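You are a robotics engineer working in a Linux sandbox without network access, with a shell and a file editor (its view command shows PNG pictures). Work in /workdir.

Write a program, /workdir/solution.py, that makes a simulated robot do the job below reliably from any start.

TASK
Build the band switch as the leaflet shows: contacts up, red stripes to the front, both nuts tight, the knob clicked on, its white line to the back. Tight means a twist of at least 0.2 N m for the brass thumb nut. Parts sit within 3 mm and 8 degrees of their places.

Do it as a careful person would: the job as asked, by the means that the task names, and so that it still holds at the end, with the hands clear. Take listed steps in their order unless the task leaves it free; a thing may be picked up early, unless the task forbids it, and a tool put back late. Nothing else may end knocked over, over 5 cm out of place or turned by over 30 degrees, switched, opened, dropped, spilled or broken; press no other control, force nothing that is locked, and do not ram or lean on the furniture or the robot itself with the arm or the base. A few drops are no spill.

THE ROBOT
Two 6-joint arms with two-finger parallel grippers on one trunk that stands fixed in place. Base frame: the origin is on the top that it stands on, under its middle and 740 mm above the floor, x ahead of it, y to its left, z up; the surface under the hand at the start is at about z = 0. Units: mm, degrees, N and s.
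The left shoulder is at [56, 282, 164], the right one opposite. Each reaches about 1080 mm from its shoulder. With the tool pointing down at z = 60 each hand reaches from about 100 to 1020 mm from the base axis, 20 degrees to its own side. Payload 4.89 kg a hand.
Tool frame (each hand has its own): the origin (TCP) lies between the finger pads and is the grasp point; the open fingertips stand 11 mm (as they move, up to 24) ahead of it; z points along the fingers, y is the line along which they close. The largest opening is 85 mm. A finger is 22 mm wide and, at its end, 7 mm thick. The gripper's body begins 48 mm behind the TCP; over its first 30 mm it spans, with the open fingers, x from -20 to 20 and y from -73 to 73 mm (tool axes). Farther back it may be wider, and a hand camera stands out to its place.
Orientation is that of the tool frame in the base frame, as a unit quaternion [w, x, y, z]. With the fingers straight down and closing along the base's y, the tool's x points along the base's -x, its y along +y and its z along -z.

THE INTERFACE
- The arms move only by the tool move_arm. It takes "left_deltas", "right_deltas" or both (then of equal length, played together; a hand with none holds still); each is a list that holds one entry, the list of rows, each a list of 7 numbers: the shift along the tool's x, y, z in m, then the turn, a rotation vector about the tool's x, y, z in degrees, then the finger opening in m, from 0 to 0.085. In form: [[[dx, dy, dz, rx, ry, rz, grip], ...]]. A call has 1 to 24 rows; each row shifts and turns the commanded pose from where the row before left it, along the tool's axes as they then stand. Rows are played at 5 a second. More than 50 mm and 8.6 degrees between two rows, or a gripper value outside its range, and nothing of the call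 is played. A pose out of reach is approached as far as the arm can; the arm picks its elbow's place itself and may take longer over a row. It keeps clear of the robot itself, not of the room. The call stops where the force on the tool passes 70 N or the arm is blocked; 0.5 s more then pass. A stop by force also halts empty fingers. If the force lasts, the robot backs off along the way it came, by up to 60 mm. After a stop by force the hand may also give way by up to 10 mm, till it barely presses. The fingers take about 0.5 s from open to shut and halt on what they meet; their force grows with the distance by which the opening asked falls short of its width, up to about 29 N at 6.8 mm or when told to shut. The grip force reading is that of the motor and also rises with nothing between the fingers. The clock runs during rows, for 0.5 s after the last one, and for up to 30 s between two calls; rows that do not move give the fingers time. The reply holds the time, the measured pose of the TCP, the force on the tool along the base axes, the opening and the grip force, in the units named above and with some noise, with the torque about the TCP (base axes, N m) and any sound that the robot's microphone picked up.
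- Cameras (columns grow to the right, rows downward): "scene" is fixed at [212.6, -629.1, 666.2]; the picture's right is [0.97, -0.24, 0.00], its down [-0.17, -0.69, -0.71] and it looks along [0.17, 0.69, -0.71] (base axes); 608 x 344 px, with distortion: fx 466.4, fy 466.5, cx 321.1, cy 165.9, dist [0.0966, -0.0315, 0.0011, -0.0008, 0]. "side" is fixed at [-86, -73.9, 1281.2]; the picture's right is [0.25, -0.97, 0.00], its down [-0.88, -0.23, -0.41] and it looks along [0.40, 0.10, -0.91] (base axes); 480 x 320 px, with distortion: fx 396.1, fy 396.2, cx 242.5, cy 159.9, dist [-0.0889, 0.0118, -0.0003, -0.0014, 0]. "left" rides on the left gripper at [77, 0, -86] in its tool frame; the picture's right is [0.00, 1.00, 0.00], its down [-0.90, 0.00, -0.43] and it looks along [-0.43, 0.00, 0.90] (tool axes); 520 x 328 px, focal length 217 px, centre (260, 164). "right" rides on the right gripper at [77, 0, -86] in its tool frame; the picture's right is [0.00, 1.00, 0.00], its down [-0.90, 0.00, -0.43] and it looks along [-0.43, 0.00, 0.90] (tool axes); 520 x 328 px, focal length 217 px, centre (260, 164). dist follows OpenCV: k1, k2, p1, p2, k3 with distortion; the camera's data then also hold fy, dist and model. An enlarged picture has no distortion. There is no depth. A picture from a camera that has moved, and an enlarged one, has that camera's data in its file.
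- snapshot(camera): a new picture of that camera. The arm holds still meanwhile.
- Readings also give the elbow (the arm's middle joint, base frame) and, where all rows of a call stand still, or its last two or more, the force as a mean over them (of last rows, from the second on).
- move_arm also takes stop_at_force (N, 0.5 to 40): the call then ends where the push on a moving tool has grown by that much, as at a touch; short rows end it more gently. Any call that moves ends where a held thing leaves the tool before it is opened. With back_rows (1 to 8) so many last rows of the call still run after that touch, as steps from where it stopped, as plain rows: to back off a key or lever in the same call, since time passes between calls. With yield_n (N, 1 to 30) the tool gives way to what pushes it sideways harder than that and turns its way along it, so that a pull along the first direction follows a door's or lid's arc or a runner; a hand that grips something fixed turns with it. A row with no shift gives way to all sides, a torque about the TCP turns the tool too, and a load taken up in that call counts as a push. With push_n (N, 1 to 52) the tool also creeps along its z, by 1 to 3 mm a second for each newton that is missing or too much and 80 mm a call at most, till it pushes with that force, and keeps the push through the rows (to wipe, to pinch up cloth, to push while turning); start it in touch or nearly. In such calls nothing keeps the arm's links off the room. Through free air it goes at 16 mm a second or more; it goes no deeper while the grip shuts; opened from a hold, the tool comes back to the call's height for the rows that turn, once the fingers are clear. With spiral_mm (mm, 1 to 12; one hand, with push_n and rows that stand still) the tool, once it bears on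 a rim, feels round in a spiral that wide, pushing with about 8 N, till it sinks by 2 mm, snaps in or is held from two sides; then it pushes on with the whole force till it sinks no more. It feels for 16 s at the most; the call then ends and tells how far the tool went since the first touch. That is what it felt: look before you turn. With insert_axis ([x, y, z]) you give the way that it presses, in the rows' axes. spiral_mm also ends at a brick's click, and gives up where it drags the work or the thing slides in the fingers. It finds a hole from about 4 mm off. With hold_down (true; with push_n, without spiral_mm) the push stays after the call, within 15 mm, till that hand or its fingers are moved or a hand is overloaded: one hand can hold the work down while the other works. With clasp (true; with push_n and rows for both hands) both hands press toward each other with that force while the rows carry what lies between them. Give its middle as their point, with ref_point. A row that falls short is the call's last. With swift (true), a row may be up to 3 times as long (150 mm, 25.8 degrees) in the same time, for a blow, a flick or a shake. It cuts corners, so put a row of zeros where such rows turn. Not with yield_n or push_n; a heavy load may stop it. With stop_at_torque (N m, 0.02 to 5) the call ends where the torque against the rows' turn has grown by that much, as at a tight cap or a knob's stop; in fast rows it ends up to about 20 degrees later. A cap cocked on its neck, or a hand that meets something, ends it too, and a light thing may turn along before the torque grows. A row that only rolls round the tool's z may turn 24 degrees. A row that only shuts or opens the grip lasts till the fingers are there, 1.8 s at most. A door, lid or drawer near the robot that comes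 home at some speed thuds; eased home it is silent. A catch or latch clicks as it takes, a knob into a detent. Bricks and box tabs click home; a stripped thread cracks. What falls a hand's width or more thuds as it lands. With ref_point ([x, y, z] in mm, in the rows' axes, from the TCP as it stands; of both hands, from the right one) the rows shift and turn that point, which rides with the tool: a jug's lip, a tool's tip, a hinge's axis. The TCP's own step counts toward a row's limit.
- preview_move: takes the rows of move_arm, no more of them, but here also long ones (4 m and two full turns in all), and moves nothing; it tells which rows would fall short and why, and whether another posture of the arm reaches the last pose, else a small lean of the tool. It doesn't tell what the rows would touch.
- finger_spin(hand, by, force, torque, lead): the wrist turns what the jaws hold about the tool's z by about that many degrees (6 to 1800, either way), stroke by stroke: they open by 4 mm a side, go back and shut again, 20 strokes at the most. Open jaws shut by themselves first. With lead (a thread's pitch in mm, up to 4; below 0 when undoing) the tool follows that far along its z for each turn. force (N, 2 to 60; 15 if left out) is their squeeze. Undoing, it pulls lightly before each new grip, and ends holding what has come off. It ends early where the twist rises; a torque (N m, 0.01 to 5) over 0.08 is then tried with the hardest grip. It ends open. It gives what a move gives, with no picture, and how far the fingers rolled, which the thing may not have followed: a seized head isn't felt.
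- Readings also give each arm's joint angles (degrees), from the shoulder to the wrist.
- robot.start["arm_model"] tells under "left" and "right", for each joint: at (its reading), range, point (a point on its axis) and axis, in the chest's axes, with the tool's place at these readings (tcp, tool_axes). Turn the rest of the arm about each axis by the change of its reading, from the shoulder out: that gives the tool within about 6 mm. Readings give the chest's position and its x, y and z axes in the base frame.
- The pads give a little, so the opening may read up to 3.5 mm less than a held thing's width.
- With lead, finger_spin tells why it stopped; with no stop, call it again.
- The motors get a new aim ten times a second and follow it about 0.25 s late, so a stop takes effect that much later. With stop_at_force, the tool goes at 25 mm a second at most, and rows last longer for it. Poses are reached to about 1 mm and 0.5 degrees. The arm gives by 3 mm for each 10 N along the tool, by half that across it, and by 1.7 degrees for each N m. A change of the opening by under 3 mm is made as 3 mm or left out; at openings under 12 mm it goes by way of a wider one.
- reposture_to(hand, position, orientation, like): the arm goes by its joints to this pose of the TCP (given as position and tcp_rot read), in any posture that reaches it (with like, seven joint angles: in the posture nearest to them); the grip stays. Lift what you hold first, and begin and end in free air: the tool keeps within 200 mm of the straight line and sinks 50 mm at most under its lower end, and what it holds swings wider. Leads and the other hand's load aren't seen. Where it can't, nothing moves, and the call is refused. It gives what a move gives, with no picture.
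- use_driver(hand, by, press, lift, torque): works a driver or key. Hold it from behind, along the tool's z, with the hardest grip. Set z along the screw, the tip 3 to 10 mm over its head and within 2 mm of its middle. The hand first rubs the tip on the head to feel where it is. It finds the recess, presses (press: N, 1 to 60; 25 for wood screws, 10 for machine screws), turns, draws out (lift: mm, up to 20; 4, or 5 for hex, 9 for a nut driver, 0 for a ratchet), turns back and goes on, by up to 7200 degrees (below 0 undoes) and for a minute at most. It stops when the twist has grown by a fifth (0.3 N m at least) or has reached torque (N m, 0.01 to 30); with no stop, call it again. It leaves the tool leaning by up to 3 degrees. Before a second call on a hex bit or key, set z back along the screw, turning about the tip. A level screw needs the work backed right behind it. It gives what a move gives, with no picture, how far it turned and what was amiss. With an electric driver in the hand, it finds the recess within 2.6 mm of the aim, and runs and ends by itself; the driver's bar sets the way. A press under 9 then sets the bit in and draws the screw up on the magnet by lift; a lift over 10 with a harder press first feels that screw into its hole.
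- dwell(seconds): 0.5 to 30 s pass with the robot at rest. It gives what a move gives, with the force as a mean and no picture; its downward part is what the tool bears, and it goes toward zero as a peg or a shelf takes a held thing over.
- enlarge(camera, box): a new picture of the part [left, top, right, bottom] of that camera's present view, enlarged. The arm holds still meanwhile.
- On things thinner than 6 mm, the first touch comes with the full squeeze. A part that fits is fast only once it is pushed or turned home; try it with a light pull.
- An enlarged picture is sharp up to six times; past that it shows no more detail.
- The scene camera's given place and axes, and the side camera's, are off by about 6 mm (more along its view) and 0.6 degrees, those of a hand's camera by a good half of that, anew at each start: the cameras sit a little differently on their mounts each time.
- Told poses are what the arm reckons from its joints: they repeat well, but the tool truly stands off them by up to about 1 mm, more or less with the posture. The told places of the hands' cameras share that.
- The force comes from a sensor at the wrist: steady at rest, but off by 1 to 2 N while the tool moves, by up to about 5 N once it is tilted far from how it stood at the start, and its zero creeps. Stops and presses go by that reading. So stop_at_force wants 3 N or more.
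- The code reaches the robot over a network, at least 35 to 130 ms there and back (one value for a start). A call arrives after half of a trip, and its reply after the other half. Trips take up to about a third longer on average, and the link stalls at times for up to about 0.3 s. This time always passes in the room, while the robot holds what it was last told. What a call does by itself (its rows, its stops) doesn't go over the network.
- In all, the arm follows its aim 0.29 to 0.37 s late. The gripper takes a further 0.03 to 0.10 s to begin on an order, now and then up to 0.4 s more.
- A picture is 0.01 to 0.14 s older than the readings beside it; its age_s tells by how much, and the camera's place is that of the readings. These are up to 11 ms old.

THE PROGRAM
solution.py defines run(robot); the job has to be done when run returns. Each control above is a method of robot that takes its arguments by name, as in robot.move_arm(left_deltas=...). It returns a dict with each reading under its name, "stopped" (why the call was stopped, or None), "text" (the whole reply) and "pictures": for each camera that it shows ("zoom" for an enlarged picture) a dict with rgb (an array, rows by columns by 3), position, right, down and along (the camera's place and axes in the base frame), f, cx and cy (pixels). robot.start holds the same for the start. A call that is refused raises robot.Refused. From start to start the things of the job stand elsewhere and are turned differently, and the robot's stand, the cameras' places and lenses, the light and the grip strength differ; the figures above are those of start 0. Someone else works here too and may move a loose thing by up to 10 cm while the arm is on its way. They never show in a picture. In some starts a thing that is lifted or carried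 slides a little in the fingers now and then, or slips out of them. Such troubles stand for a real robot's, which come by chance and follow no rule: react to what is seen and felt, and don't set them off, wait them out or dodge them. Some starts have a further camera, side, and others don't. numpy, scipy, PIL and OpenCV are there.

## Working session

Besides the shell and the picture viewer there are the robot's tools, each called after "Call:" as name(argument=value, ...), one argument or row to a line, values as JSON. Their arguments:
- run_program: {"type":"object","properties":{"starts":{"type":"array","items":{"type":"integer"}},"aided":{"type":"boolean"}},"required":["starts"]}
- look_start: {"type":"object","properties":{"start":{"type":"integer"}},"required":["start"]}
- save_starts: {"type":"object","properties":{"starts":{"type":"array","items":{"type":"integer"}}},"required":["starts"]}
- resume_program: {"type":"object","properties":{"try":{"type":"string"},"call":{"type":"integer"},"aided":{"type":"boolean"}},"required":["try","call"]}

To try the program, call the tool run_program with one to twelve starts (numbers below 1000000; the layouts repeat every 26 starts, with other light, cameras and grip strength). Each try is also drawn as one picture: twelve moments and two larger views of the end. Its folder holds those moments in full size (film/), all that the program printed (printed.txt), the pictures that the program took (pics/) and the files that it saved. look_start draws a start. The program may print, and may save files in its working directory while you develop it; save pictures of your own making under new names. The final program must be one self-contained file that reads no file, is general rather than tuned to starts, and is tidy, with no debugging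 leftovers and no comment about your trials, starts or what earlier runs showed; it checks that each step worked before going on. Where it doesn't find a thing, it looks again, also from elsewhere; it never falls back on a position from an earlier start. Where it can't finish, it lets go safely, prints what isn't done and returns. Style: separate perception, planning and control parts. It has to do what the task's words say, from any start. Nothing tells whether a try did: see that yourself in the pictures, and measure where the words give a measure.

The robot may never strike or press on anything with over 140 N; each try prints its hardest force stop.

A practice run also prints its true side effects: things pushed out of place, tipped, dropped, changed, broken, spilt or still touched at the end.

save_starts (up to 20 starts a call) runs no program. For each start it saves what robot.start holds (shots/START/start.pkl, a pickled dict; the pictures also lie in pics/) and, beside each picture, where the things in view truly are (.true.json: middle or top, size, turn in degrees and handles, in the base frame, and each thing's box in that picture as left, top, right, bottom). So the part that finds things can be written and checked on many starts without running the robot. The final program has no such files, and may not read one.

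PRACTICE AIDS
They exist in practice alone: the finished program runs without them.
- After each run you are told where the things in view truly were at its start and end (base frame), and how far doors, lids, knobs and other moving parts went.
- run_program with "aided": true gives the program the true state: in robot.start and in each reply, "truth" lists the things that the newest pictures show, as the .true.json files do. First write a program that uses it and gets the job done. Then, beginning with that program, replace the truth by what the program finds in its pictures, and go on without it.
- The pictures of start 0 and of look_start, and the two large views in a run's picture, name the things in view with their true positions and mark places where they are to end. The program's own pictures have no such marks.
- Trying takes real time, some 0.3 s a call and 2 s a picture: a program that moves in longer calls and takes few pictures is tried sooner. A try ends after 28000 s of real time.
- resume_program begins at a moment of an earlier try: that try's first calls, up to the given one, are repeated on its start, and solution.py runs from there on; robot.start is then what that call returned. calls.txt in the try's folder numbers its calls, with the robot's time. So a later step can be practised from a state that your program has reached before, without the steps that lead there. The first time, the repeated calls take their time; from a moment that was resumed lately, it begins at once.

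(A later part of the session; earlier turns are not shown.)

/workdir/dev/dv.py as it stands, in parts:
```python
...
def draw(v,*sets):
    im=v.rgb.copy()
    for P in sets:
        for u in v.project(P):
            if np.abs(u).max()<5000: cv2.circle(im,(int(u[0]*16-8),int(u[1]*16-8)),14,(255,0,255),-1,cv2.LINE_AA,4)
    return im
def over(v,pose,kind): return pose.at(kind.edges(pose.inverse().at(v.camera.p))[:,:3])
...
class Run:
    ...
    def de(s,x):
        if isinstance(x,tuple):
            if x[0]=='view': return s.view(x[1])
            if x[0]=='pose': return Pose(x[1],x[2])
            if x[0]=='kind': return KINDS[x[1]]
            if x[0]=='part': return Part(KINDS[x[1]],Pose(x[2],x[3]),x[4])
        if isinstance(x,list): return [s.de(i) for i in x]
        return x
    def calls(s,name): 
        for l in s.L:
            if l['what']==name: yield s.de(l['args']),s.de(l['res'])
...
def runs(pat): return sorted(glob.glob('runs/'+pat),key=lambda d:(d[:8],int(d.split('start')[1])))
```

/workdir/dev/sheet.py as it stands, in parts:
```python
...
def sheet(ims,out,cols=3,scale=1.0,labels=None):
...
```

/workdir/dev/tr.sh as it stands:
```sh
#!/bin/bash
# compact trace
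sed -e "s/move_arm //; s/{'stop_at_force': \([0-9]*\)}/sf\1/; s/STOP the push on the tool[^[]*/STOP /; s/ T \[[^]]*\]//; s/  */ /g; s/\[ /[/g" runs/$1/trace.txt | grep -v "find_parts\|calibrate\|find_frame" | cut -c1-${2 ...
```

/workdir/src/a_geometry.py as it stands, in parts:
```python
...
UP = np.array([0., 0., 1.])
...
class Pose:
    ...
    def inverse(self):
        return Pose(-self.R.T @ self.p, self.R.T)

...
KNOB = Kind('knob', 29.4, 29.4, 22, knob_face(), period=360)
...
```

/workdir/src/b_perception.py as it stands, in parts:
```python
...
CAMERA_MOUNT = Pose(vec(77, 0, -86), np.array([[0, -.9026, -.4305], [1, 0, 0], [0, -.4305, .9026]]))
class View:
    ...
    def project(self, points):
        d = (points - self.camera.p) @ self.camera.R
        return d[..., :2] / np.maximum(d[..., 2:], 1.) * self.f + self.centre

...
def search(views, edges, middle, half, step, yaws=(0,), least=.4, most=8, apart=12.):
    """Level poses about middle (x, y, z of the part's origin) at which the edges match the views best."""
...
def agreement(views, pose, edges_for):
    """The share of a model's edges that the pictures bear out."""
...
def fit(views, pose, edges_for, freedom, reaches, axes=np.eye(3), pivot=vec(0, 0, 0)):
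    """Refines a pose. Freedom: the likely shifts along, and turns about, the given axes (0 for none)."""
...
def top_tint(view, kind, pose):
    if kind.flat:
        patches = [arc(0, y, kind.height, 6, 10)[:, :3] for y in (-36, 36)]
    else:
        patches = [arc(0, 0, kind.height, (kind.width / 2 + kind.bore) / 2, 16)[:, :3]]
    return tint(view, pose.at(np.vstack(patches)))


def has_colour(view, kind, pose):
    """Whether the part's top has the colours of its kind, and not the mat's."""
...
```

Call:
run_program(
  starts=[100,101,102,103,104,105,106,107,108,109,110,111],
  aided=true,
)

```text
start 100: the program ran to its end; ended at 519 s after 339 calls; force stops 0; side effects: none; picture: runs/018_start100/film.png
truly, at the start (base frame, mm): white wafer middle [306.0, 308.0, 21.0], turned -87.0 degrees; brown wafer middle [218.0, 304.0, 21.0], turned -87.0 degrees; blue dial plate middle [393.0, 312.0, 20.0], turned -87.0 degrees; long white spacer middle [443.0, -94.0, 18.0], turned -92.0 degrees; short brass spacer middle [441.0, -144.0, 15.0], turned -92.0 degrees; long white spacer middle [440.0, -194.0, 18.0], turned -92.0 degrees; long white spacer middle [388.0, -92.0, 18.0], turned -92.0 degrees; short brass spacer middle [386.0, -142.0, 15.0], turned -92.0 degrees; long white spacer middle [385.0, -192.0, 18.0], turned -92.0 degrees; brass thumb nut middle [387.0, 24.0, 7.0], turned -80.0 degrees; brass thumb nut middle [198.0, -140.0, 7.0], turned -100.0 degrees; pointer knob middle [204.0, -83.0, 11.0], turned -81.0 degrees; leaflet middle [629.0, 50.0, 133.0], turned -90.0 degrees; switch part carton middle [670.0, 520.0, 35.0], turned -85.0 degrees; peg board middle [414.0, -143.0, 9.0], turned -92.0 degrees; wafer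 rest middle [306.0, 308.0, 9.0], turned -87.0 degrees
truly, at the end (base frame, mm): white wafer middle [300.0, 51.0, 30.0], turned -90.0 degrees; brown wafer middle [300.0, 51.0, 55.0], turned -90.0 degrees; blue dial plate middle [300.0, 50.0, 79.0], turned -90.0 degrees; long white spacer middle [300.0, 11.0, 43.0], turned -92.0 degrees; short brass spacer middle [300.0, 90.0, 21.0], turned -91.0 degrees; long white spacer middle [300.0, 10.0, 68.0], turned -91.0 degrees; long white spacer middle [301.0, 91.0, 68.0], turned -76.0 degrees; short brass spacer middle [300.0, 11.0, 21.0], turned -92.0 degrees; long white spacer middle [300.0, 90.0, 43.0], turned -93.0 degrees; brass thumb nut middle [300.0, 10.0, 92.0], turned -96.0 degrees; brass thumb nut middle [300.0, 90.0, 92.0], turned -101.0 degrees; pointer knob middle [300.0, 50.0, 98.0], turned -91.0 degrees; peg board middle [414.0, -143.0, 9.0], turned -92.0 degrees
The band switch is built.

start 101: the program ran to its end; ended at 512 s after 324 calls; force stops 0; side effects: none; picture: runs/018_start101/film.png
truly, at the start (base frame, mm): white wafer middle [274.0, 248.0, 21.0], turned -68.0 degrees; brown wafer middle [192.0, 216.0, 21.0], turned -68.0 degrees; blue dial plate middle [356.0, 281.0, 20.0], turned -68.0 degrees; long white spacer middle [430.0, -138.0, 18.0], turned -72.0 degrees; short brass spacer middle [446.0, -185.0, 15.0], turned -72.0 degrees; long white spacer middle [461.0, -232.0, 18.0], turned -72.0 degrees; long white spacer middle [378.0, -155.0, 18.0], turned -72.0 degrees; short brass spacer middle [393.0, -202.0, 15.0], turned -72.0 degrees; long white spacer middle [409.0, -250.0, 18.0], turned -72.0 degrees; brass thumb nut middle [218.0, 36.0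, 7.0], turned -79.0 degrees; brass thumb nut middle [210.0, -36.0, 7.0], turned -57.0 degrees; pointer knob middle [232.0, -154.0, 11.0], turned -97.0 degrees; leaflet middle [626.0, 40.0, 133.0], turned -90.0 degrees; peg board middle [419.0, -194.0, 9.0], turned -72.0 degrees; wafer rest middle [274.0, 248.0, 9.0], turned -68.0 degrees; switch frame middle [300.0, 50.0, 55.0], turned -90.0 degrees
truly, at the end (base frame, mm): white wafer middle [301.0, 51.0, 30.0], turned -90.0 degrees; brown wafer middle [301.0, 51.0, 55.0], turned -90.0 degrees; blue dial plate middle [300.0, 51.0, 79.0], turned -91.0 degrees; long white spacer middle [300.0, 91.0, 43.0], turned -69.0 degrees; short brass spacer middle [300.0, 11.0, 21.0], turned -70.0 degrees; long white spacer middle [301.0, 11.0, 43.0], turned -69.0 degrees; long white spacer middle [300.0, 11.0, 68.0], turned -70.0 degrees; short brass spacer middle [301.0, 91.0, 21.0], turned -70.0 degrees; long white spacer middle [300.0, 90.0, 68.0], turned -68.0 degrees; brass thumb nut middle [300.0, 91.0, 92.0], turned -139.0 degrees; brass thumb nut middle [300.0, 11.0, 92.0], turned -57.0 degrees; pointer knob middle [300.0, 51.0, 98.0], turned -91.0 degrees; peg board middle [419.0, -194.0, 9.0], turned -71.0 degrees
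The band switch is built.

start 102: the program ran to its end; ended at 516 s after 342 calls; force stops 0; side effects: none; picture: runs/018_start102/film.png
truly, at the start (base frame, mm): white wafer middle [292.0, 269.0, 21.0], turned -111.0 degrees; brown wafer middle [210.0, 301.0, 21.0], turned -111.0 degrees; blue dial plate middle [374.0, 237.0, 20.0], turned -111.0 degrees; long white spacer middle [434.0, -108.0, 18.0], turned -93.0 degrees; short brass spacer middle [431.0, -158.0, 15.0], turned -93.0 degrees; long white spacer middle [429.0, -208.0, 18.0], turned -93.0 degrees; long white spacer middle [379.0, -106.0, 18.0], turned -93.0 degrees; short brass spacer middle [377.0, -156.0, 15.0], turned -93.0 degrees; long white spacer middle [374.0, -206.0, 18.0], turned -93.0 degrees; brass thumb nut middle [240.0, -129.0, 7.0], turned -65.0 degrees; brass thumb nut middle [181.0, -97.0, 7.0], turned -118.0 degrees; pointer knob middle [242.0, -242.0, 11.0], turned -92.0 degrees; leaflet middle [625.0, 38.0, 133.0], turned -91.0 degrees; peg board middle [404.0, -157.0, 9.0], turned -93.0 degrees; wafer rest middle [292.0, 269.0, 9.0], turned -111.0 degrees; switch frame middle [300.0, 50.0, 55.0], turned -90.0 degrees
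truly, at the end (base frame, mm): white wafer middle [301.0, 50.0, 30.0], turned -90.0 degrees; brown wafer middle [300.0, 50.0, 55.0], turned -90.0 degrees; blue dial plate middle [300.0, 50.0, 79.0], turned -91.0 degrees; long white spacer middle [300.0, 10.0, 43.0], turned -94.0 degrees; short brass spacer middle [300.0, 10.0, 21.0], turned -94.0 degrees; long white spacer middle [300.0, 90.0, 43.0], turned -93.0 degrees; long white spacer middle [300.0, 10.0, 68.0], turned -93.0 degrees; short brass spacer middle [301.0, 90.0, 21.0], turned -89.0 degrees; long white spacer middle [301.0, 90.0, 68.0], turned -93.0 degrees; brass thumb nut middle [301.0, 90.0, 92.0], turned -78.0 degrees; brass thumb nut middle [300.0, 10.0, 92.0], turned -149.0 degrees; pointer knob middle [300.0, 50.0, 98.0], turned -91.0 degrees; peg board middle [404.0, -157.0, 9.0], turned -93.0 degrees
The band switch is built.

start 103: the program ran to its end; ended at 497 s after 323 calls; force stops 0; side effects: none; picture: runs/018_start103/film.png
truly, at the start (base frame, mm): white wafer middle [322.0, 297.0, 21.0], turned -77.0 degrees; brown wafer middle [236.0, 277.0, 21.0], turned -77.0 degrees; blue dial plate middle [407.0, 317.0, 20.0], turned -77.0 degrees; long white spacer middle [462.0, -166.0, 18.0], turned -112.0 degrees; short brass spacer middle [443.0, -212.0, 15.0], turned -112.0 degrees; long white spacer middle [425.0, -258.0, 18.0], turned -112.0 degrees; long white spacer middle [411.0, -145.0, 18.0], turned -112.0 degrees; short brass spacer middle [393.0, -191.0, 15.0], turned -112.0 degrees; long white spacer middle [374.0, -238.0, 18.0], turned -112.0 degrees; brass thumb nut middle [266.0, -89.0, 7.0], turned -54.0 degrees; brass thumb nut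 middle [240.0, -138.0, 7.0], turned -90.0 degrees; pointer knob middle [296.0, -196.0, 11.0], turned -56.0 degrees; leaflet middle [627.0, 74.0, 133.0], turned -90.0 degrees; peg board middle [418.0, -202.0, 9.0], turned -112.0 degrees; switch frame middle [300.0, 50.0, 55.0], turned -90.0 degrees; wafer rest middle [322.0, 297.0, 9.0], turned -77.0 degrees
truly, at the end (base frame, mm): white wafer middle [301.0, 49.0, 30.0], turned -90.0 degrees; brown wafer middle [301.0, 49.0, 55.0], turned -90.0 degrees; blue dial plate middle [300.0, 49.0, 79.0], turned -90.0 degrees; long white spacer middle [300.0, 10.0, 43.0], turned -113.0 degrees; short brass spacer middle [300.0, 10.0, 21.0], turned -112.0 degrees; long white spacer middle [300.0, 9.0, 68.0], turned -112.0 degrees; long white spacer middle [300.0, 89.0, 43.0], turned -113.0 degrees; short brass spacer middle [301.0, 90.0, 21.0], turned -112.0 degrees; long white spacer middle [301.0, 89.0, 68.0], turned -112.0 degrees; brass thumb nut middle [300.0, 10.0, 92.0], turned -55.0 degrees; brass thumb nut middle [300.0, 90.0, 92.0], turned -89.0 degrees; pointer knob middle [300.0, 50.0, 98.0], turned -91.0 degrees; peg board middle [418.0, -202.0, 9.0], turned -112.0 degrees
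The band switch is built.

start 104: the program ran to its end; ended at 494 s after 314 calls; force stops 0; side effects: none; picture: runs/018_start104/film.png
truly, at the start (base frame, mm): white wafer middle [337.0, 236.0, 21.0], turned -72.0 degrees; brown wafer middle [253.0, 209.0, 21.0], turned -72.0 degrees; blue dial plate middle [421.0, 262.0, 20.0], turned -72.0 degrees; long white spacer middle [428.0, -124.0, 18.0], turned -74.0 degrees; short brass spacer middle [441.0, -172.0, 15.0], turned -74.0 degrees; long white spacer middle [454.0, -220.0, 18.0], turned -74.0 degrees; long white spacer middle [375.0, -139.0, 18.0], turned -74.0 degrees; short brass spacer middle [388.0, -187.0, 15.0], turned -74.0 degrees; long white spacer middle [401.0, -235.0, 18.0], turned -74.0 degrees; brass thumb nut middle [408.0, -52.0, 7.0], turned -73.0 degrees; brass thumb nut middle [220.0, -93.0, 7.0], turned -88.0 degrees; pointer knob middle [222.0, -163.0, 11.0], turned -104.0 degrees; peg board middle [414.0, -180.0, 9.0], turned -74.0 degrees; leaflet middle [634.0, 50.0, 133.0], turned -90.0 degrees; wafer rest middle [337.0, 236.0, 9.0], turned -72.0 degrees; switch frame middle [300.0, 50.0, 55.0], turned -90.0 degrees
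truly, at the end (base frame, mm): white wafer middle [299.0, 50.0, 30.0], turned -90.0 degrees; brown wafer middle [300.0, 49.0, 55.0], turned -90.0 degrees; blue dial plate middle [300.0, 50.0, 79.0], turned -90.0 degrees; long white spacer middle [300.0, 89.0, 43.0], turned -72.0 degrees; short brass spacer middle [300.0, 10.0, 21.0], turned -70.0 degrees; long white spacer middle [300.0, 9.0, 43.0], turned -73.0 degrees; long white spacer middle [300.0, 10.0, 68.0], turned -69.0 degrees; short brass spacer middle [300.0, 89.0, 21.0], turned -68.0 degrees; long white spacer middle [300.0, 89.0, 68.0], turned -66.0 degrees; brass thumb nut middle [300.0, 10.0, 92.0], turned -68.0 degrees; brass thumb nut middle [300.0, 90.0, 92.0], turned -114.0 degrees; pointer knob middle [300.0, 50.0, 98.0], turned -90.0 degrees; peg board middle [415.0, -180.0, 9.0], turned -75.0 degrees
The band switch is built.

start 105: the program ran to its end; ended at 632 s after 476 calls; force stops 0; side effects: none; picture: runs/018_start105/film.png
truly, at the start (base frame, mm): white wafer middle [255.0, 213.0, 21.0], turned -70.0 degrees; brown wafer middle [172.0, 183.0, 21.0], turned -70.0 degrees; blue dial plate middle [338.0, 244.0, 20.0], turned -70.0 degrees; long white spacer middle [460.0, -125.0, 18.0], turned -104.0 degrees; short brass spacer middle [448.0, -173.0, 15.0], turned -104.0 degrees; long white spacer middle [437.0, -222.0, 18.0], turned -104.0 degrees; long white spacer middle [407.0, -112.0, 18.0], turned -104.0 degrees; short brass spacer middle [395.0, -160.0, 15.0], turned -104.0 degrees; long white spacer middle [383.0, -209.0, 18.0], turned -104.0 degrees; brass thumb nut middle [287.0, -99.0, 7.0], turned -108.0 degrees; brass thumb nut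 middle [179.0, -119.0, 7.0], turned -94.0 degrees; pointer knob middle [314.0, -180.0, 11.0], turned -94.0 degrees; leaflet middle [634.0, 50.0, 133.0], turned -90.0 degrees; switch part carton middle [670.0, 520.0, 35.0], turned -85.0 degrees; peg board middle [422.0, -167.0, 9.0], turned -104.0 degrees; switch frame middle [300.0, 50.0, 55.0], turned -90.0 degrees
truly, at the end (base frame, mm): white wafer middle [299.0, 50.0, 30.0], turned -90.0 degrees; brown wafer middle [299.0, 51.0, 55.0], turned -90.0 degrees; blue dial plate middle [299.0, 50.0, 79.0], turned -90.0 degrees; long white spacer middle [300.0, 10.0, 43.0], turned -106.0 degrees; short brass spacer middle [300.0, 11.0, 21.0], turned -114.0 degrees; long white spacer middle [299.0, 10.0, 68.0], turned -111.0 degrees; brass thumb nut middle [300.0, 10.0, 92.0], turned -113.0 degrees; brass thumb nut middle [300.0, 90.0, 92.0], turned -93.0 degrees; pointer knob middle [314.0, -180.0, 11.0], turned -94.0 degrees; peg board middle [422.0, -167.0, 9.0], turned -104.0 degrees
the knob is no longer where it was; trying again
the knob is no longer where it was; trying again
the knob is no longer where it was; trying again
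the knob is no longer where it was; trying again
the knob is no longer where it was; trying again
Stopped: the knob could not be set in. Not done: knob.

start 106: the program ran to its end; ended at 523 s after 320 calls; force stops 0; side effects: none; picture: runs/018_start106/film.png
truly, at the start (base frame, mm): white wafer middle [330.0, 276.0, 21.0], turned -104.0 degrees; brown wafer middle [244.0, 296.0, 21.0], turned -104.0 degrees; blue dial plate middle [416.0, 255.0, 20.0], turned -104.0 degrees; long white spacer middle [445.0, -58.0, 18.0], turned -73.0 degrees; short brass spacer middle [460.0, -106.0, 15.0], turned -73.0 degrees; long white spacer middle [475.0, -154.0, 18.0], turned -73.0 degrees; long white spacer middle [392.0, -75.0, 18.0], turned -73.0 degrees; short brass spacer middle [407.0, -122.0, 15.0], turned -73.0 degrees; long white spacer middle [422.0, -170.0, 18.0], turned -73.0 degrees; brass thumb nut middle [275.0, -70.0, 7.0], turned -94.0 degrees; brass thumb nut middle [212.0, -166.0, 7.0], turned -96.0 degrees; pointer knob middle [292.0, -220.0, 11.0], turned -78.0 degrees; switch part carton middle [670.0, 520.0, 35.0], turned -85.0 degrees; leaflet middle [634.0, 50.0, 133.0], turned -90.0 degrees; peg board middle [434.0, -114.0, 9.0], turned -73.0 degrees; wafer rest middle [330.0, 276.0, 9.0], turned -104.0 degrees
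truly, at the end (base frame, mm): white wafer middle [300.0, 50.0, 30.0], turned -90.0 degrees; brown wafer middle [300.0, 50.0, 55.0], turned -90.0 degrees; blue dial plate middle [300.0, 50.0, 79.0], turned -90.0 degrees; long white spacer middle [300.0, 11.0, 43.0], turned -71.0 degrees; short brass spacer middle [300.0, 10.0, 21.0], turned -66.0 degrees; long white spacer middle [300.0, 90.0, 43.0], turned -71.0 degrees; long white spacer middle [300.0, 11.0, 68.0], turned -72.0 degrees; short brass spacer middle [300.0, 90.0, 21.0], turned -66.0 degrees; long white spacer middle [300.0, 91.0, 68.0], turned -70.0 degrees; brass thumb nut middle [300.0, 11.0, 92.0], turned -94.0 degrees; brass thumb nut middle [300.0, 91.0, 92.0], turned -97.0 degrees; pointer knob middle [300.0, 51.0, 98.0], turned -90.0 degrees; peg board middle [434.0, -114.0, 9.0], turned -73.0 degrees
The band switch is built.

start 107: the program ran to its end; ended at 550 s after 398 calls; force stops 0; side effects: none; picture: runs/018_start107/film.png
truly, at the start (base frame, mm): white wafer middle [260.0, 225.0, 21.0], turned -109.0 degrees; brown wafer middle [177.0, 254.0, 21.0], turned -109.0 degrees; blue dial plate middle [344.0, 196.0, 20.0], turned -109.0 degrees; long white spacer middle [437.0, -88.0, 18.0], turned -88.0 degrees; short brass spacer middle [438.0, -138.0, 15.0], turned -88.0 degrees; long white spacer middle [440.0, -188.0, 18.0], turned -88.0 degrees; long white spacer middle [382.0, -90.0, 18.0], turned -88.0 degrees; short brass spacer middle [383.0, -140.0, 15.0], turned -88.0 degrees; long white spacer middle [385.0, -190.0, 18.0], turned -88.0 degrees; brass thumb nut middle [205.0, -6.0, 7.0], turned -54.0 degrees; brass thumb nut middle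 [252.0, -154.0, 7.0], turned -105.0 degrees; pointer knob middle [319.0, -244.0, 11.0], turned -111.0 degrees; leaflet middle [623.0, 3.0, 133.0], turned -90.0 degrees; peg board middle [411.0, -139.0, 9.0], turned -88.0 degrees; switch part carton middle [670.0, 520.0, 35.0], turned -85.0 degrees; wafer rest middle [260.0, 225.0, 9.0], turned -109.0 degrees
truly, at the end (base frame, mm): white wafer middle [300.0, 50.0, 30.0], turned -90.0 degrees; brown wafer middle [300.0, 50.0, 55.0], turned -90.0 degrees; blue dial plate middle [300.0, 50.0, 79.0], turned -90.0 degrees; long white spacer middle [300.0, 90.0, 43.0], turned -88.0 degrees; short brass spacer middle [300.0, 10.0, 21.0], turned -67.0 degrees; long white spacer middle [300.0, 90.0, 68.0], turned -89.0 degrees; long white spacer middle [299.0, 10.0, 68.0], turned -89.0 degrees; short brass spacer middle [300.0, 90.0, 21.0], turned -87.0 degrees; long white spacer middle [300.0, 10.0, 43.0], turned -87.0 degrees; brass thumb nut middle [300.0, 10.0, 92.0], turned -69.0 degrees; brass thumb nut middle [300.0, 90.0, 92.0], turned -112.0 degrees; pointer knob middle [319.0, -244.0, 11.0], turned -111.0 degrees; peg board middle [411.0, -139.0, 9.0], turned -88.0 degrees
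the knob is no longer where it was; trying again
the knob is no longer where it was; trying again
the knob is no longer where it was; trying again
the knob is no longer where it was; trying again
the knob is no longer where it was; trying again
Stopped: the knob could not be set in. Not done: knob.

start 108: the program ran to its end; ended at 598 s after 398 calls; force stops 0; side effects: none; picture: runs/018_start108/film.png
truly, at the start (base frame, mm): white wafer middle [283.0, 285.0, 21.0], turned -97.0 degrees; brown wafer middle [196.0, 295.0, 21.0], turned -97.0 degrees; blue dial plate middle [371.0, 275.0, 20.0], turned -97.0 degrees; long white spacer middle [429.0, -149.0, 18.0], turned -81.0 degrees; short brass spacer middle [438.0, -198.0, 15.0], turned -81.0 degrees; long white spacer middle [446.0, -248.0, 18.0], turned -81.0 degrees; long white spacer middle [375.0, -158.0, 18.0], turned -81.0 degrees; short brass spacer middle [383.0, -207.0, 15.0], turned -81.0 degrees; long white spacer middle [391.0, -257.0, 18.0], turned -81.0 degrees; brass thumb nut middle [218.0, -65.0, 7.0], turned -113.0 degrees; brass thumb nut middle [421.0, -87.0, 7.0], turned -123.0 degrees; pointer knob middle [279.0, -187.0, 11.0], turned -81.0 degrees; leaflet middle [623.0, 8.0, 133.0], turned -90.0 degrees; wafer rest middle [283.0, 285.0, 9.0], turned -97.0 degrees; peg board middle [410.0, -203.0, 9.0], turned -81.0 degrees; switch frame middle [300.0, 50.0, 55.0], turned -90.0 degrees
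truly, at the end (base frame, mm): white wafer middle [299.0, 49.0, 30.0], turned -90.0 degrees; brown wafer middle [300.0, 49.0, 55.0], turned -90.0 degrees; blue dial plate middle [300.0, 50.0, 79.0], turned -90.0 degrees; long white spacer middle [300.0, 10.0, 68.0], turned -79.0 degrees; short brass spacer middle [300.0, 10.0, 21.0], turned -79.0 degrees; long white spacer middle [300.0, 10.0, 43.0], turned -78.0 degrees; brass thumb nut middle [300.0, 90.0, 92.0], turned -129.0 degrees; brass thumb nut middle [300.0, 10.0, 92.0], turned -123.0 degrees; pointer knob middle [300.0, 50.0, 98.0], turned -91.0 degrees; peg board middle [410.0, -203.0, 9.0], turned -80.0 degrees
the short brass spacer is no longer where it was; trying again
the long white spacer is no longer where it was; trying again
the long white spacer is no longer where it was; trying again
the long white spacer is no longer where it was; trying again
The band switch is built.

start 109: the program ran to its end; ended at 525 s after 339 calls; force stops 0; side effects: none; picture: runs/018_start109/film.png
truly, at the start (base frame, mm): white wafer middle [295.0, 273.0, 21.0], turned -80.0 degrees; brown wafer middle [209.0, 257.0, 21.0], turned -80.0 degrees; blue dial plate middle [382.0, 289.0, 20.0], turned -80.0 degrees; long white spacer middle [482.0, -161.0, 18.0], turned -115.0 degrees; short brass spacer middle [460.0, -207.0, 15.0], turned -115.0 degrees; long white spacer middle [439.0, -252.0, 18.0], turned -115.0 degrees; long white spacer middle [432.0, -138.0, 18.0], turned -115.0 degrees; short brass spacer middle [411.0, -183.0, 15.0], turned -115.0 degrees; long white spacer middle [389.0, -228.0, 18.0], turned -115.0 degrees; brass thumb nut middle [214.0, -109.0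, 7.0], turned -90.0 degrees; brass thumb nut middle [281.0, -82.0, 7.0], turned -99.0 degrees; pointer knob middle [301.0, -160.0, 11.0], turned -94.0 degrees; leaflet middle [629.0, 41.0, 133.0], turned -89.0 degrees; switch part carton middle [670.0, 520.0, 35.0], turned -85.0 degrees; peg board middle [435.0, -195.0, 9.0], turned -115.0 degrees
truly, at the end (base frame, mm): white wafer middle [301.0, 49.0, 30.0], turned -90.0 degrees; brown wafer middle [300.0, 50.0, 55.0], turned -90.0 degrees; blue dial plate middle [301.0, 49.0, 79.0], turned -90.0 degrees; short brass spacer middle [301.0, 10.0, 21.0], turned -114.0 degrees; long white spacer middle [300.0, 10.0, 68.0], turned -114.0 degrees; long white spacer middle [300.0, 10.0, 43.0], turned -114.0 degrees; brass thumb nut middle [300.0, 90.0, 92.0], turned -113.0 degrees; brass thumb nut middle [301.0, 10.0, 92.0], turned -99.0 degrees; pointer knob middle [300.0, 50.0, 98.0], turned -90.0 degrees; peg board middle [436.0, -195.0, 9.0], turned -115.0 degrees
The band switch is built.

start 110: the program ran to its end; ended at 492 s after 332 calls; force stops 0; side effects: none; picture: runs/018_start110/film.png
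truly, at the start (base frame, mm): white wafer middle [309.0, 304.0, 21.0], turned -123.0 degrees; brown wafer middle [235.0, 351.0, 21.0], turned -123.0 degrees; blue dial plate middle [383.0, 256.0, 20.0], turned -123.0 degrees; long white spacer middle [457.0, -106.0, 18.0], turned -101.0 degrees; short brass spacer middle [447.0, -155.0, 15.0], turned -101.0 degrees; long white spacer middle [437.0, -204.0, 18.0], turned -101.0 degrees; long white spacer middle [403.0, -95.0, 18.0], turned -101.0 degrees; short brass spacer middle [393.0, -144.0, 15.0], turned -101.0 degrees; long white spacer middle [384.0, -193.0, 18.0], turned -101.0 degrees; brass thumb nut middle [318.0, -85.0, 7.0], turned -96.0 degrees; brass thumb nut middle [233.0, -71.0, 7.0], turned -73.0 degrees; pointer knob middle [248.0, -171.0, 11.0], turned -54.0 degrees; leaflet middle [628.0, 50.0, 133.0], turned -90.0 degrees; peg board middle [420.0, -149.0, 9.0], turned -101.0 degrees; wafer rest middle [309.0, 304.0, 9.0], turned -123.0 degrees; switch frame middle [300.0, 50.0, 55.0], turned -90.0 degrees
truly, at the end (base frame, mm): white wafer middle [299.0, 50.0, 30.0], turned -90.0 degrees; brown wafer middle [300.0, 51.0, 55.0], turned -90.0 degrees; blue dial plate middle [300.0, 50.0, 79.0], turned -90.0 degrees; long white spacer middle [300.0, 11.0, 43.0], turned -103.0 degrees; short brass spacer middle [300.0, 11.0, 21.0], turned -103.0 degrees; long white spacer middle [300.0, 90.0, 43.0], turned -102.0 degrees; long white spacer middle [300.0, 91.0, 68.0], turned -102.0 degrees; short brass spacer middle [300.0, 91.0, 21.0], turned -102.0 degrees; long white spacer middle [300.0, 11.0, 68.0], turned -102.0 degrees; brass thumb nut middle [300.0, 11.0, 92.0], turned -97.0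 degrees; brass thumb nut middle [300.0, 91.0, 92.0], turned -113.0 degrees; pointer knob middle [300.0, 51.0, 98.0], turned -90.0 degrees; peg board middle [420.0, -149.0, 9.0], turned -101.0 degrees
The band switch is built.

start 111: the program ran to its end; ended at 791 s after 584 calls; force stops 0; side effects: none; picture: runs/018_start111/film.png
truly, at the start (base frame, mm): white wafer middle [251.0, 261.0, 21.0], turned -104.0 degrees; brown wafer middle [166.0, 283.0, 21.0], turned -104.0 degrees; blue dial plate middle [337.0, 239.0, 20.0], turned -104.0 degrees; long white spacer middle [423.0, -114.0, 18.0], turned -91.0 degrees; short brass spacer middle [422.0, -164.0, 15.0], turned -91.0 degrees; long white spacer middle [421.0, -214.0, 18.0], turned -91.0 degrees; long white spacer middle [368.0, -113.0, 18.0], turned -91.0 degrees; short brass spacer middle [367.0, -163.0, 15.0], turned -91.0 degrees; long white spacer middle [367.0, -213.0, 18.0], turned -91.0 degrees; brass thumb nut middle [203.0, -24.0, 7.0], turned -118.0 degrees; brass thumb nut middle [265.0, -106.0, 7.0], turned -120.0 degrees; pointer knob middle [284.0, -169.0, 11.0], turned -98.0 degrees; leaflet middle [624.0, 52.0, 133.0], turned -90.0 degrees; peg board middle [395.0, -163.0, 9.0], turned -91.0 degrees; switch part carton middle [670.0, 520.0, 35.0], turned -85.0 degrees; switch frame middle [300.0, 50.0, 55.0], turned -90.0 degrees
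truly, at the end (base frame, mm): white wafer middle [301.0, 51.0, 30.0], turned -90.0 degrees; brown wafer middle [301.0, 51.0, 55.0], turned -90.0 degrees; blue dial plate middle [300.0, 51.0, 79.0], turned -90.0 degrees; long white spacer middle [300.0, 11.0, 43.0], turned -91.0 degrees; long white spacer middle [301.0, 10.0, 68.0], turned -89.0 degrees; short brass spacer middle [301.0, 11.0, 21.0], turned -91.0 degrees; long white spacer middle [300.0, 90.0, 43.0], turned -90.0 degrees; brass thumb nut middle [300.0, 11.0, 92.0], turned -111.0 degrees; brass thumb nut middle [300.0, 91.0, 92.0], turned -157.0 degrees; pointer knob middle [284.0, -169.0, 11.0], turned -98.0 degrees; peg board middle [395.0, -163.0, 9.0], turned -90.0 degrees
the short brass spacer is no longer where it was; trying again
the short brass spacer is no longer where it was; trying again
the short brass spacer is no longer where it was; trying again
the short brass spacer is no longer where it was; trying again
the short brass spacer is no longer where it was; trying again
the short brass spacer is no longer where it was; trying again
the long white spacer is no longer where it was; trying again
the long white spacer is no longer where it was; trying again
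the long white spacer is no longer where it was; trying again
the knob is no longer where it was; trying again
the knob is no longer where it was; trying again
the knob is no longer where it was; trying again
the knob is no longer where it was; trying again
the knob is no longer where it was; trying again
Stopped: the knob could not be set in. Not done: knob.
```

```bash
cd /workdir; for s in 105 107 108 111; do echo == $s; grep "close.*None" runs/018_start$s/trace.txt | cut -c1-80 | tr '\n' ';'; echo; done; dev/tr.sh 018_start100 | tail -22
cat > dev/t7.py <<'E'
from dv import *
ims=[]
for d in runs(sys.argv[1]):
    R=Run(d)
    for (v,part),res in R.calls('look_closely'):
        kind=part.kind
        if res is not None and kind is not KNOB: continue
        yaws = part.pose.yaw + np.arange(-6, 7, 2) if kind.period else (0,)
        S=search([v], kind.face, part.pose.p, 6, .7 if kind.flat else .35, yaws, least=.0, most=1)
        pose = fit([v], S[0], kind.edges, (2, 2, 0, 0, 0, 5 * bool(kind.period)), (2, 1, .6))
        depth = fit([v], pose, kind.edges, (2, 2, 6, 0, 0, 0), (1., .6)).p[2] - pose.p[2]
        print(d,v.id,kind.name,part.pose.p,'%.0f'%part.pose.yaw,res is not None,'found',pose.p,'%.1f'%pose.yaw,'col',has_colour(v,kind,pose),'q %.2f'%agreement([v],pose,kind.edges),'depth %.1f'%depth, top_tint(v,kind,pose))
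        if res is None: ims.append(draw(v,over(v,pose,kind)))
sheet(ims[::2][:12],'pics/a.png',4)
E
cat dev/sheet.py; PYTHONPATH=$PYTHONPATH:dev python dev/t7.py '018*'
```

```text
== 105
[383 540]   close v61 None None;[402 559]   close v65 None None;[421 578]   close v69 None None;[440 597]   close v73 None None;[459 615]   close v77 None None;
== 107
[305 462]   close v47 None None;[324 481]   close v51 None None;[343 499]   close v55 None None;[362 517]   close v59 None None;[381 535]   close v63 None None;
== 108
[91 128]   close v17 None None;[174 269]   close v30 None None;[235 368]   close v40 None None;[254 388]   close v44 None None;
== 111
[70 87]   close v14 None None;[90 113]   close v18 None None;[133 178]   close v25 None None;[152 204]   close v29 None None;[171 228]   close v33 None None;[190 252]   close v37 None None;[333 482]   close v58 None None;[373 537]   close v65 None None;[392 558]   close v69 None None;[491 696]   close v85 None None;[510 715]   close v89 None None;[529 734]   close v93 None None;[548 754]   close v97 None None;[567 774]   close v101 None None;
[279 434] close v43 <thumb nut [386.2 24.18 0. ] yaw 0.0 tilt 0.0 q0.90> [-1.12 -0.95 0. ]
[281 437] right sf6 p [388.8, 16.2, 27.3] F [0.1, -0.4, 5.4] gap 41.3 0.0 
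[285 442] held v44 thumb nut shift [-0.23 -0.3 -0. ] turn [-0. -0. 0.] q 0.94
[290 448] right sf6 p [299.6, 2.1, 112.7] F [0.7, -0.9, 6.1] gap 25.7 37.9 STOP stopped in row 5 (right hand): the force on the tool changed by as much as was asked; the 
[290 448] lower True
[292 450] DO thumb nut on the left rod
[293 450] choose (<right take 90 place 90 cost 0.0 lean 35>, <thumb nut [197.75 -138.13 0. ] yaw 0.0 tilt 0.0 q0.79>)
[296 457] track v45 [0.68 -0.33 0. ] 0.07
[298 460] close v46 <thumb nut [198.27 -140.65 0. ] yaw 0.0 tilt 0.0 q0.84> [0.51 -2.52 0. ]
[302 465] right sf6 p [197.9, -132.2, 27.6] F [-0.6, -0.1, -1.5] gap 41.3 0.1 
[306 471] held v47 thumb nut shift [0.22 -0.55 -0. ] turn [-0. 0. -0.] q 0.88
[311 478] right sf6 p [300.0, 98.7, 113.2] F [-0.7, -0.6, -1.2] gap 25.4 37.8 STOP stopped in row 5 (right hand): the force on the tool changed by as much as was asked; t
[311 478] lower True
[313 480] DO knob
[314 480] choose (<right take 101 place 90 cost 0.1 lean 35>, <knob [203.03 -81.8 0. ] yaw 11.1 tilt 0.0 q0.75>)
[316 482] track v48 [0.12 -0.25 0. ] 0.29
[318 484] close v49 <knob [203.18 -83.97 0. ] yaw 7.2 tilt 0.0 q0.71> [0.15 -2.17 0. ]
[322 490] right sf6 p [201.8, -75.9, 27.0] F [-0.5, -0.3, -2.1] gap 46.0 0.1 
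[326 496] held v50 knob shift [0.6 -0.31 -0. ] turn [0.01 -0.01 2.02] q 0.57
[331 504] right sf6 p [299.8, 58.1, 115.6] F [-0.3, 0.0, -1.1] gap 30.0 37.3 STOP stopped in row 10 (right hand): the force on the tool changed by as much as was asked; t
[331 504] lower True
[335 512] right sf25 p [300.6, 50.7, 132.7] F [-0.2, -1.5, 1.7] gap 0.0 28.0 STOP stopped in row 18 (right hand): the force on the tool changed by as much as was asked; t
import cv2,numpy as np,pickle,sys
def sheet(ims,out,cols=3,scale=1.0,labels=None):
    h=max(i.shape[0] for i in ims); w=max(i.shape[1] for i in ims)
    rows=(len(ims)+cols-1)//cols
    S=np.zeros((rows*h,cols*w,3),np.uint8)
    for k,i in enumerate(ims):
        i=np.ascontiguousarray(i).copy()
        if i.ndim==2: i=np.dstack([i]*3)
        if labels: cv2.putText(i,str(labels[k]),(4,14),0,0.5,(255,255,0),1)
        S[k//cols*h:k//cols*h+i.shape[0],k%cols*w:k%cols*w+i.shape[1]]=i
    if scale!=1: S=cv2.resize(S,None,fx=scale,fy=scale,interpolation=cv2.INTER_AREA if scale<1 else cv2.INTER_CUBIC)
    cv2.imwrite(out,S[:,:,::-1])
if __name__=='__main__':
    L=pickle.load(open(sys.argv[1],'rb')); idx=eval(sys.argv[2])
    sheet([L[i]['pic']['rgb'] for i in idx],sys.argv[3],labels=['%d %s'%(i,L[i]['tag']) for i in idx])
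runs/018_start100 49 knob [203.03 -81.8    0.  ] 11 True found [203.18 -83.97   0.  ] 7.2 col True q 0.71 depth -0.4 [0.31 0.22]
runs/018_start101 47 knob [ 232.08 -154.52    0.  ] -6 True found [ 232.23 -154.45    0.  ] -7.2 col True q 0.74 depth 1.9 [ 0.45 -0.07]
runs/018_start102 47 knob [ 242.03 -243.15    0.  ] 3 True found [ 241.68 -242.34    0.  ] -1.5 col True q 0.79 depth 1.3 [0.43 0.  ]
runs/018_start103 47 knob [ 295.4  -196.36    0.  ] 34 True found [ 296.09 -195.91    0.  ] 34.2 col True q 0.69 depth 1.7 [0.28 0.31]
runs/018_start104 47 knob [ 222.44 -163.82    0.  ] -15 True found [ 222.45 -162.64    0.  ] -13.7 col True q 0.66 depth 2.7 [0.4  0.01]
runs/018_start105 61 knob [ 314.76 -179.24    0.  ] -4 False found [ 313.54 -179.51    0.  ] -3.8 col False q 0.78 depth -1.1 [0.28 0.22]
runs/018_start105 65 knob [ 313.45 -179.78    0.  ] -4 False found [ 313.66 -179.46    0.  ] -3.5 col False q 0.75 depth 0.2 [0.31 0.22]
runs/018_start105 69 knob [ 313.65 -179.84    0.  ] -4 False found [ 313.46 -179.26    0.  ] -3.5 col False q 0.79 depth -0.5 [0.32 0.22]
runs/018_start105 73 knob [ 313.39 -180.1     0.  ] -3 False found [ 313.57 -179.46    0.  ] -3.6 col False q 0.80 depth -0.3 [0.35 0.14]
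runs/018_start105 77 knob [ 313.29 -179.98    0.  ] -3 False found [ 313.38 -179.44    0.  ] -3.3 col False q 0.79 depth 0.0 [0.35 0.13]
runs/018_start106 47 knob [ 291.2  -219.64    0.  ] 12 True found [ 291.01 -219.84    0.  ] 11.7 col True q 0.74 depth 2.4 [0.35 0.15]
runs/018_start107 47 knob [ 318.63 -243.63    0.  ] -22 False found [ 319.55 -244.36    0.  ] -21.5 col False q 0.72 depth -0.9 [0.3  0.25]
runs/018_start107 51 knob [ 318.58 -243.82    0.  ] -21 False found [ 319.7  -244.35    0.  ] -21.9 col False q 0.70 depth -0.9 [0.3  0.25]
runs/018_start107 55 knob [ 318.8  -243.92    0.  ] -20 False found [ 319.74 -244.44    0.  ] -21.7 col False q 0.68 depth -0.9 [0.3  0.24]
runs/018_start107 59 knob [ 318.62 -243.65    0.  ] -22 False found [ 319.66 -244.36    0.  ] -21.7 col False q 0.76 depth -0.0 [0.3  0.25]
runs/018_start107 63 knob [ 318.42 -243.8     0.  ] -22 False found [ 319.56 -244.51    0.  ] -21.6 col False q 0.72 depth -1.0 [0.29 0.25]
runs/018_start108 17 short brass spacer [ 438.11 -200.98    0.  ] 0 False found [ 438.37 -198.14    0.  ] 0.0 col True q 0.58 depth 7.9 [ 0.76 -1.37]
runs/018_start108 30 long white spacer [ 374.8  -159.21    0.  ] 0 False found [ 375.63 -157.38    0.  ] 0.0 col True q 0.54 depth 8.4 [ 0.43 -0.14]
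runs/018_start108 40 long white spacer [ 374.61 -159.07    0.  ] 0 False found [ 374.88 -158.39    0.  ] 0.0 col True q 0.40 depth 8.7 [0.27 0.27]
runs/018_start108 44 long white spacer [ 374.94 -159.26    0.  ] 0 False found [ 374.83 -158.31    0.  ] 0.0 col True q 0.42 depth 8.8 [0.24 0.28]
runs/018_start108 63 knob [ 278.48 -186.21    0.  ] 11 True found [ 279.45 -186.55    0.  ] 8.2 col True q 0.70 depth 2.1 [ 0.43 -0.04]
runs/018_start109 49 knob [ 298.42 -160.55    0.  ] -1 True found [ 299.51 -160.46    0.  ] -3.5 col True q 0.71 depth 2.3 [ 0.44 -0.03]
runs/018_start110 47 knob [ 247.38 -170.1     0.  ] 35 True found [ 247.19 -170.61    0.  ] 36.0 col True q 0.76 depth 1.2 [0.32 0.24]
runs/018_start111 14 short brass spacer [ 367.68 -111.98    8.  ] 0 False found [ 367.8  -112.79    8.  ] 0.0 col True q 0.60 depth 6.1 [0.25 0.35]
runs/018_start111 18 short brass spacer [ 368.93 -163.91    0.  ] 0 False found [ 367.01 -162.09    0.  ] 0.0 col True q 0.52 depth 7.9 [0.25 0.3 ]
runs/018_start111 25 short brass spacer [ 423.35 -112.42    8.  ] 0 False found [ 422.64 -113.24    8.  ] 0.0 col True q 0.73 depth 6.1 [0.36 0.11]
runs/018_start111 29 short brass spacer [ 369.02 -217.07    0.  ] 0 False found [ 365.55 -212.12    0.  ] 0.0 col True q 0.31 depth 14.5 [ 0.44 -0.08]
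runs/018_start111 33 short brass spacer [ 368.16 -109.41    0.  ] 0 False found [ 368.4  -111.81    0.  ] 0.0 col True q 0.44 depth 14.3 [0.27 0.27]
runs/018_start111 37 short brass spacer [ 369.17 -216.73    0.  ] 0 False found [ 365.63 -212.33    0.  ] 0.0 col True q 0.37 depth 14.8 [ 0.44 -0.1 ]
runs/018_start111 58 long white spacer [ 367.37 -111.63    0.  ] 0 False found [ 367.78 -113.22    0.  ] 0.0 col True q 0.56 depth 8.0 [0.25 0.33]
runs/018_start111 65 long white spacer [ 367.42 -111.53    0.  ] 0 False found [ 367.92 -112.33    0.  ] 0.0 col True q 0.49 depth 8.0 [0.27 0.26]
runs/018_start111 69 long white spacer [ 368.02 -111.66    0.  ] 0 False found [ 368.1  -112.11    0.  ] 0.0 col True q 0.46 depth 8.0 [0.27 0.27]
runs/018_start111 85 knob [ 284.36 -169.6     0.  ] -10 False found [ 284.06 -168.92    0.  ] -7.7 col False q 0.74 depth -1.5 [0.29 0.25]
runs/018_start111 89 knob [ 284.43 -169.44    0.  ] -11 False found [ 283.48 -169.07    0.  ] -7.3 col False q 0.72 depth 1.4 [0.31 0.26]
runs/018_start111 93 knob [ 284.49 -169.81    0.  ] -10 False found [ 283.68 -168.85    0.  ] -7.3 col False q 0.70 depth 2.0 [0.3  0.26]
runs/018_start111 97 knob [ 284.47 -169.5     0.  ] -11 False found [ 283.6  -168.82    0.  ] -7.6 col False q 0.70 depth -1.5 [0.3  0.26]
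runs/018_start111 101 knob [ 284.51 -169.47    0.  ] -11 False found [ 283.48 -169.12    0.  ] -7.4 col False q 0.71 depth -1.8 [0.3  0.26]
```

View /workdir/pics/a.png

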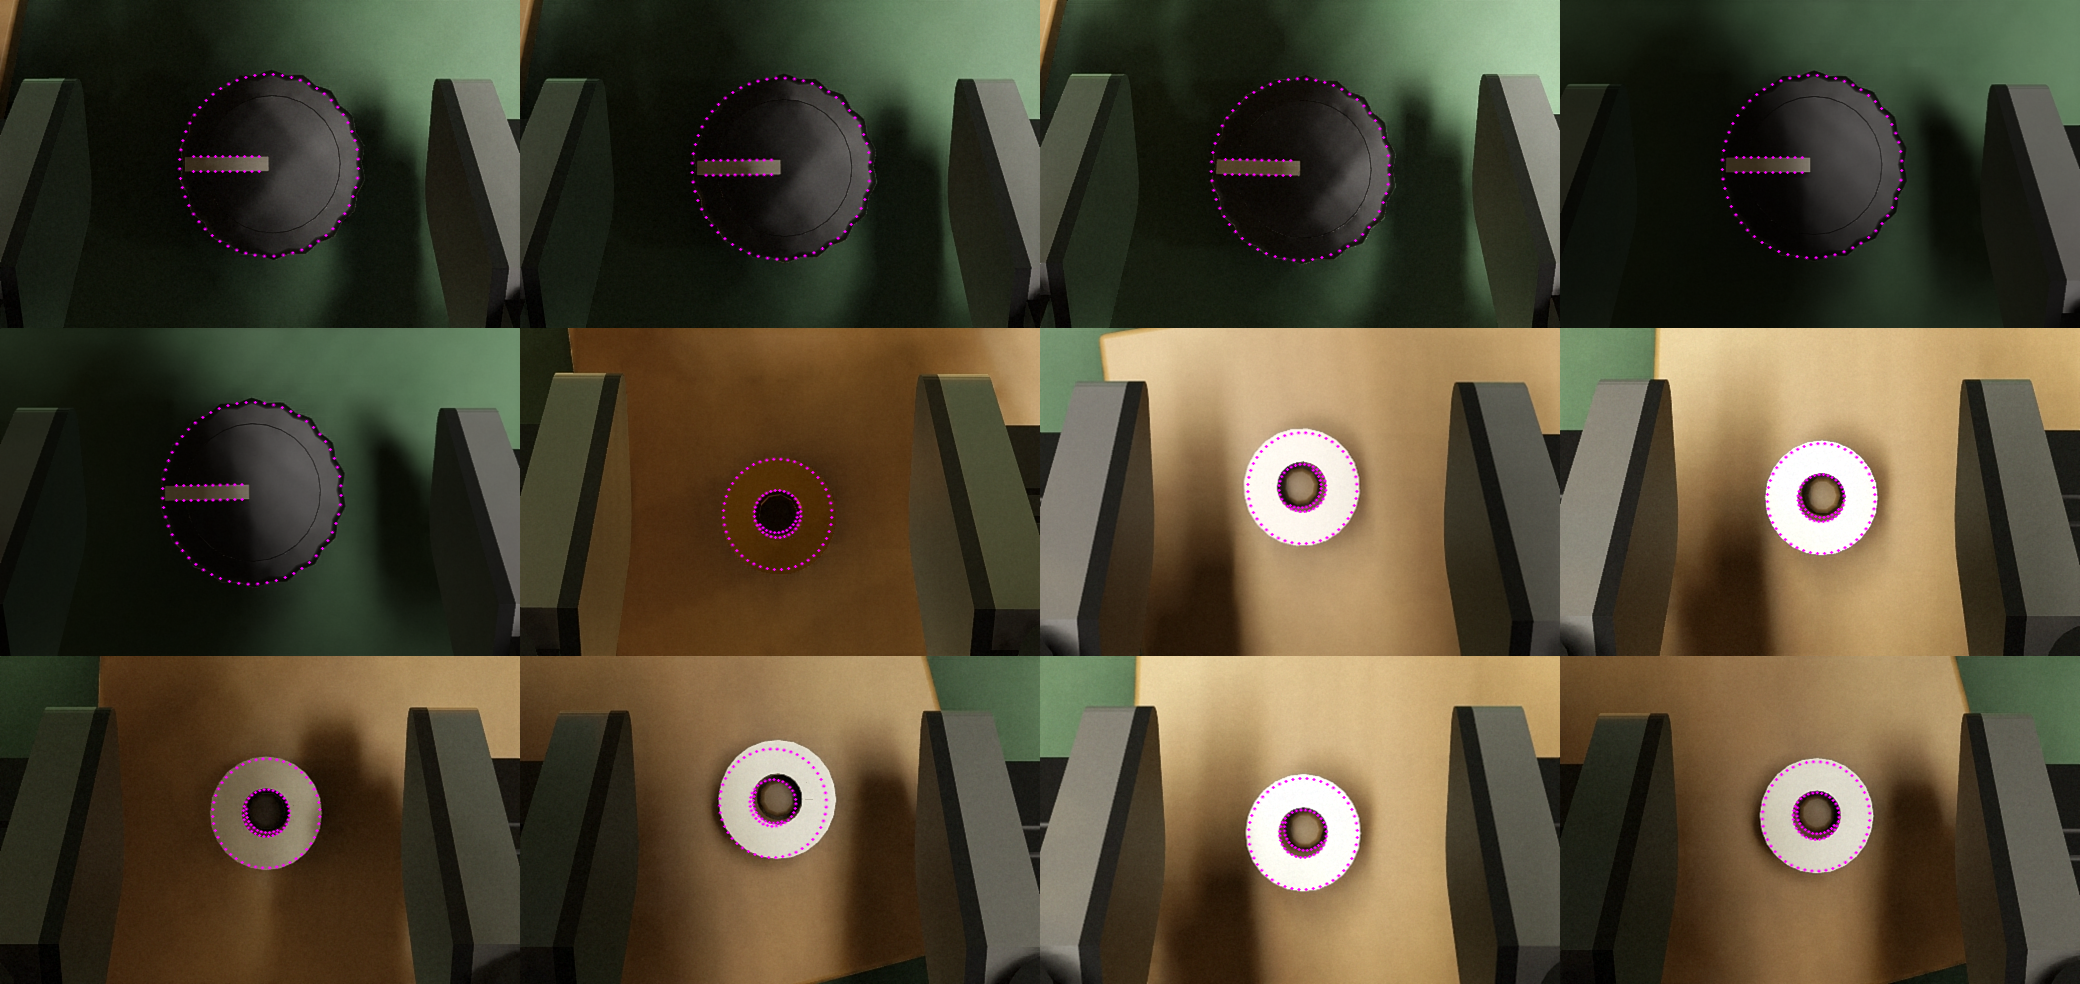

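```bash
cd /workdir && cat > dev/t8.py <<'E'
from dv import *
ims=[]
R=Run(sys.argv[1]); k=int(sys.argv[2])
for l in R.L:
    if l['what']=='calibrate': print('mount', (CAMERA_MOUNT.inverse()@R.de(l['res'])[0]).p, Rotation.from_matrix((CAMERA_MOUNT.inverse()@R.de(l['res'])[0]).R).as_rotvec(degrees=True), R.de(l['res'])[1].p)
(views,kinds,middle,half,frame),res=list(R.calls('find_parts'))[k]
for p in res: print(p.kind.name,p.pose.p,'%.2f'%p.quality)
for v in views:
    for p in res:
        if p.kind.width==14:
            u=v.project(p.pose.p+p.kind.height/2*UP).astype(int); c=v.rgb[u[1]-30:u[1]+30,u[0]-30:u[0]+30]
            c=cv2.resize(c,None,fx=5,fy=5,interpolation=cv2.INTER_CUBIC)
            for q in (v.project(over(v,p.pose,p.kind))-(u-30))*5: cv2.circle(c,(int(q[0]),int(q[1])),1,(255,0,255),-1)
            ims.append(c)
sheet(ims,'pics/a.png',len(ims)//2)
E
PYTHONPATH=$PYTHONPATH:dev python dev/t8.py runs/018_start111 1
```

```text
mount [ 2.23 -0.05 -4.99] [ 0.24  0.08 -0.3 ] [299.86  50.22  -0.63]
mount [1.32 0.39 3.67] [-0.08 -0.27 -0.26] [300.04  50.22  -0.41]
knob [ 284.43 -169.6     0.  ] 0.86
long white spacer [ 367.63 -212.66    8.  ] 0.74
thumb nut [ 264.22 -107.68    0.  ] 0.70
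long white spacer [ 423.32 -163.11    0.  ] 0.69
long white spacer [ 422.51 -213.12    8.  ] 0.67
long white spacer [ 367.18 -162.79    0.  ] 0.65
long white spacer [ 422.53 -113.32    8.  ] 0.64
thumb nut [202.11 -25.59   0.  ] 0.61
short brass spacer [ 367.68 -111.98    8.  ] 0.60
```

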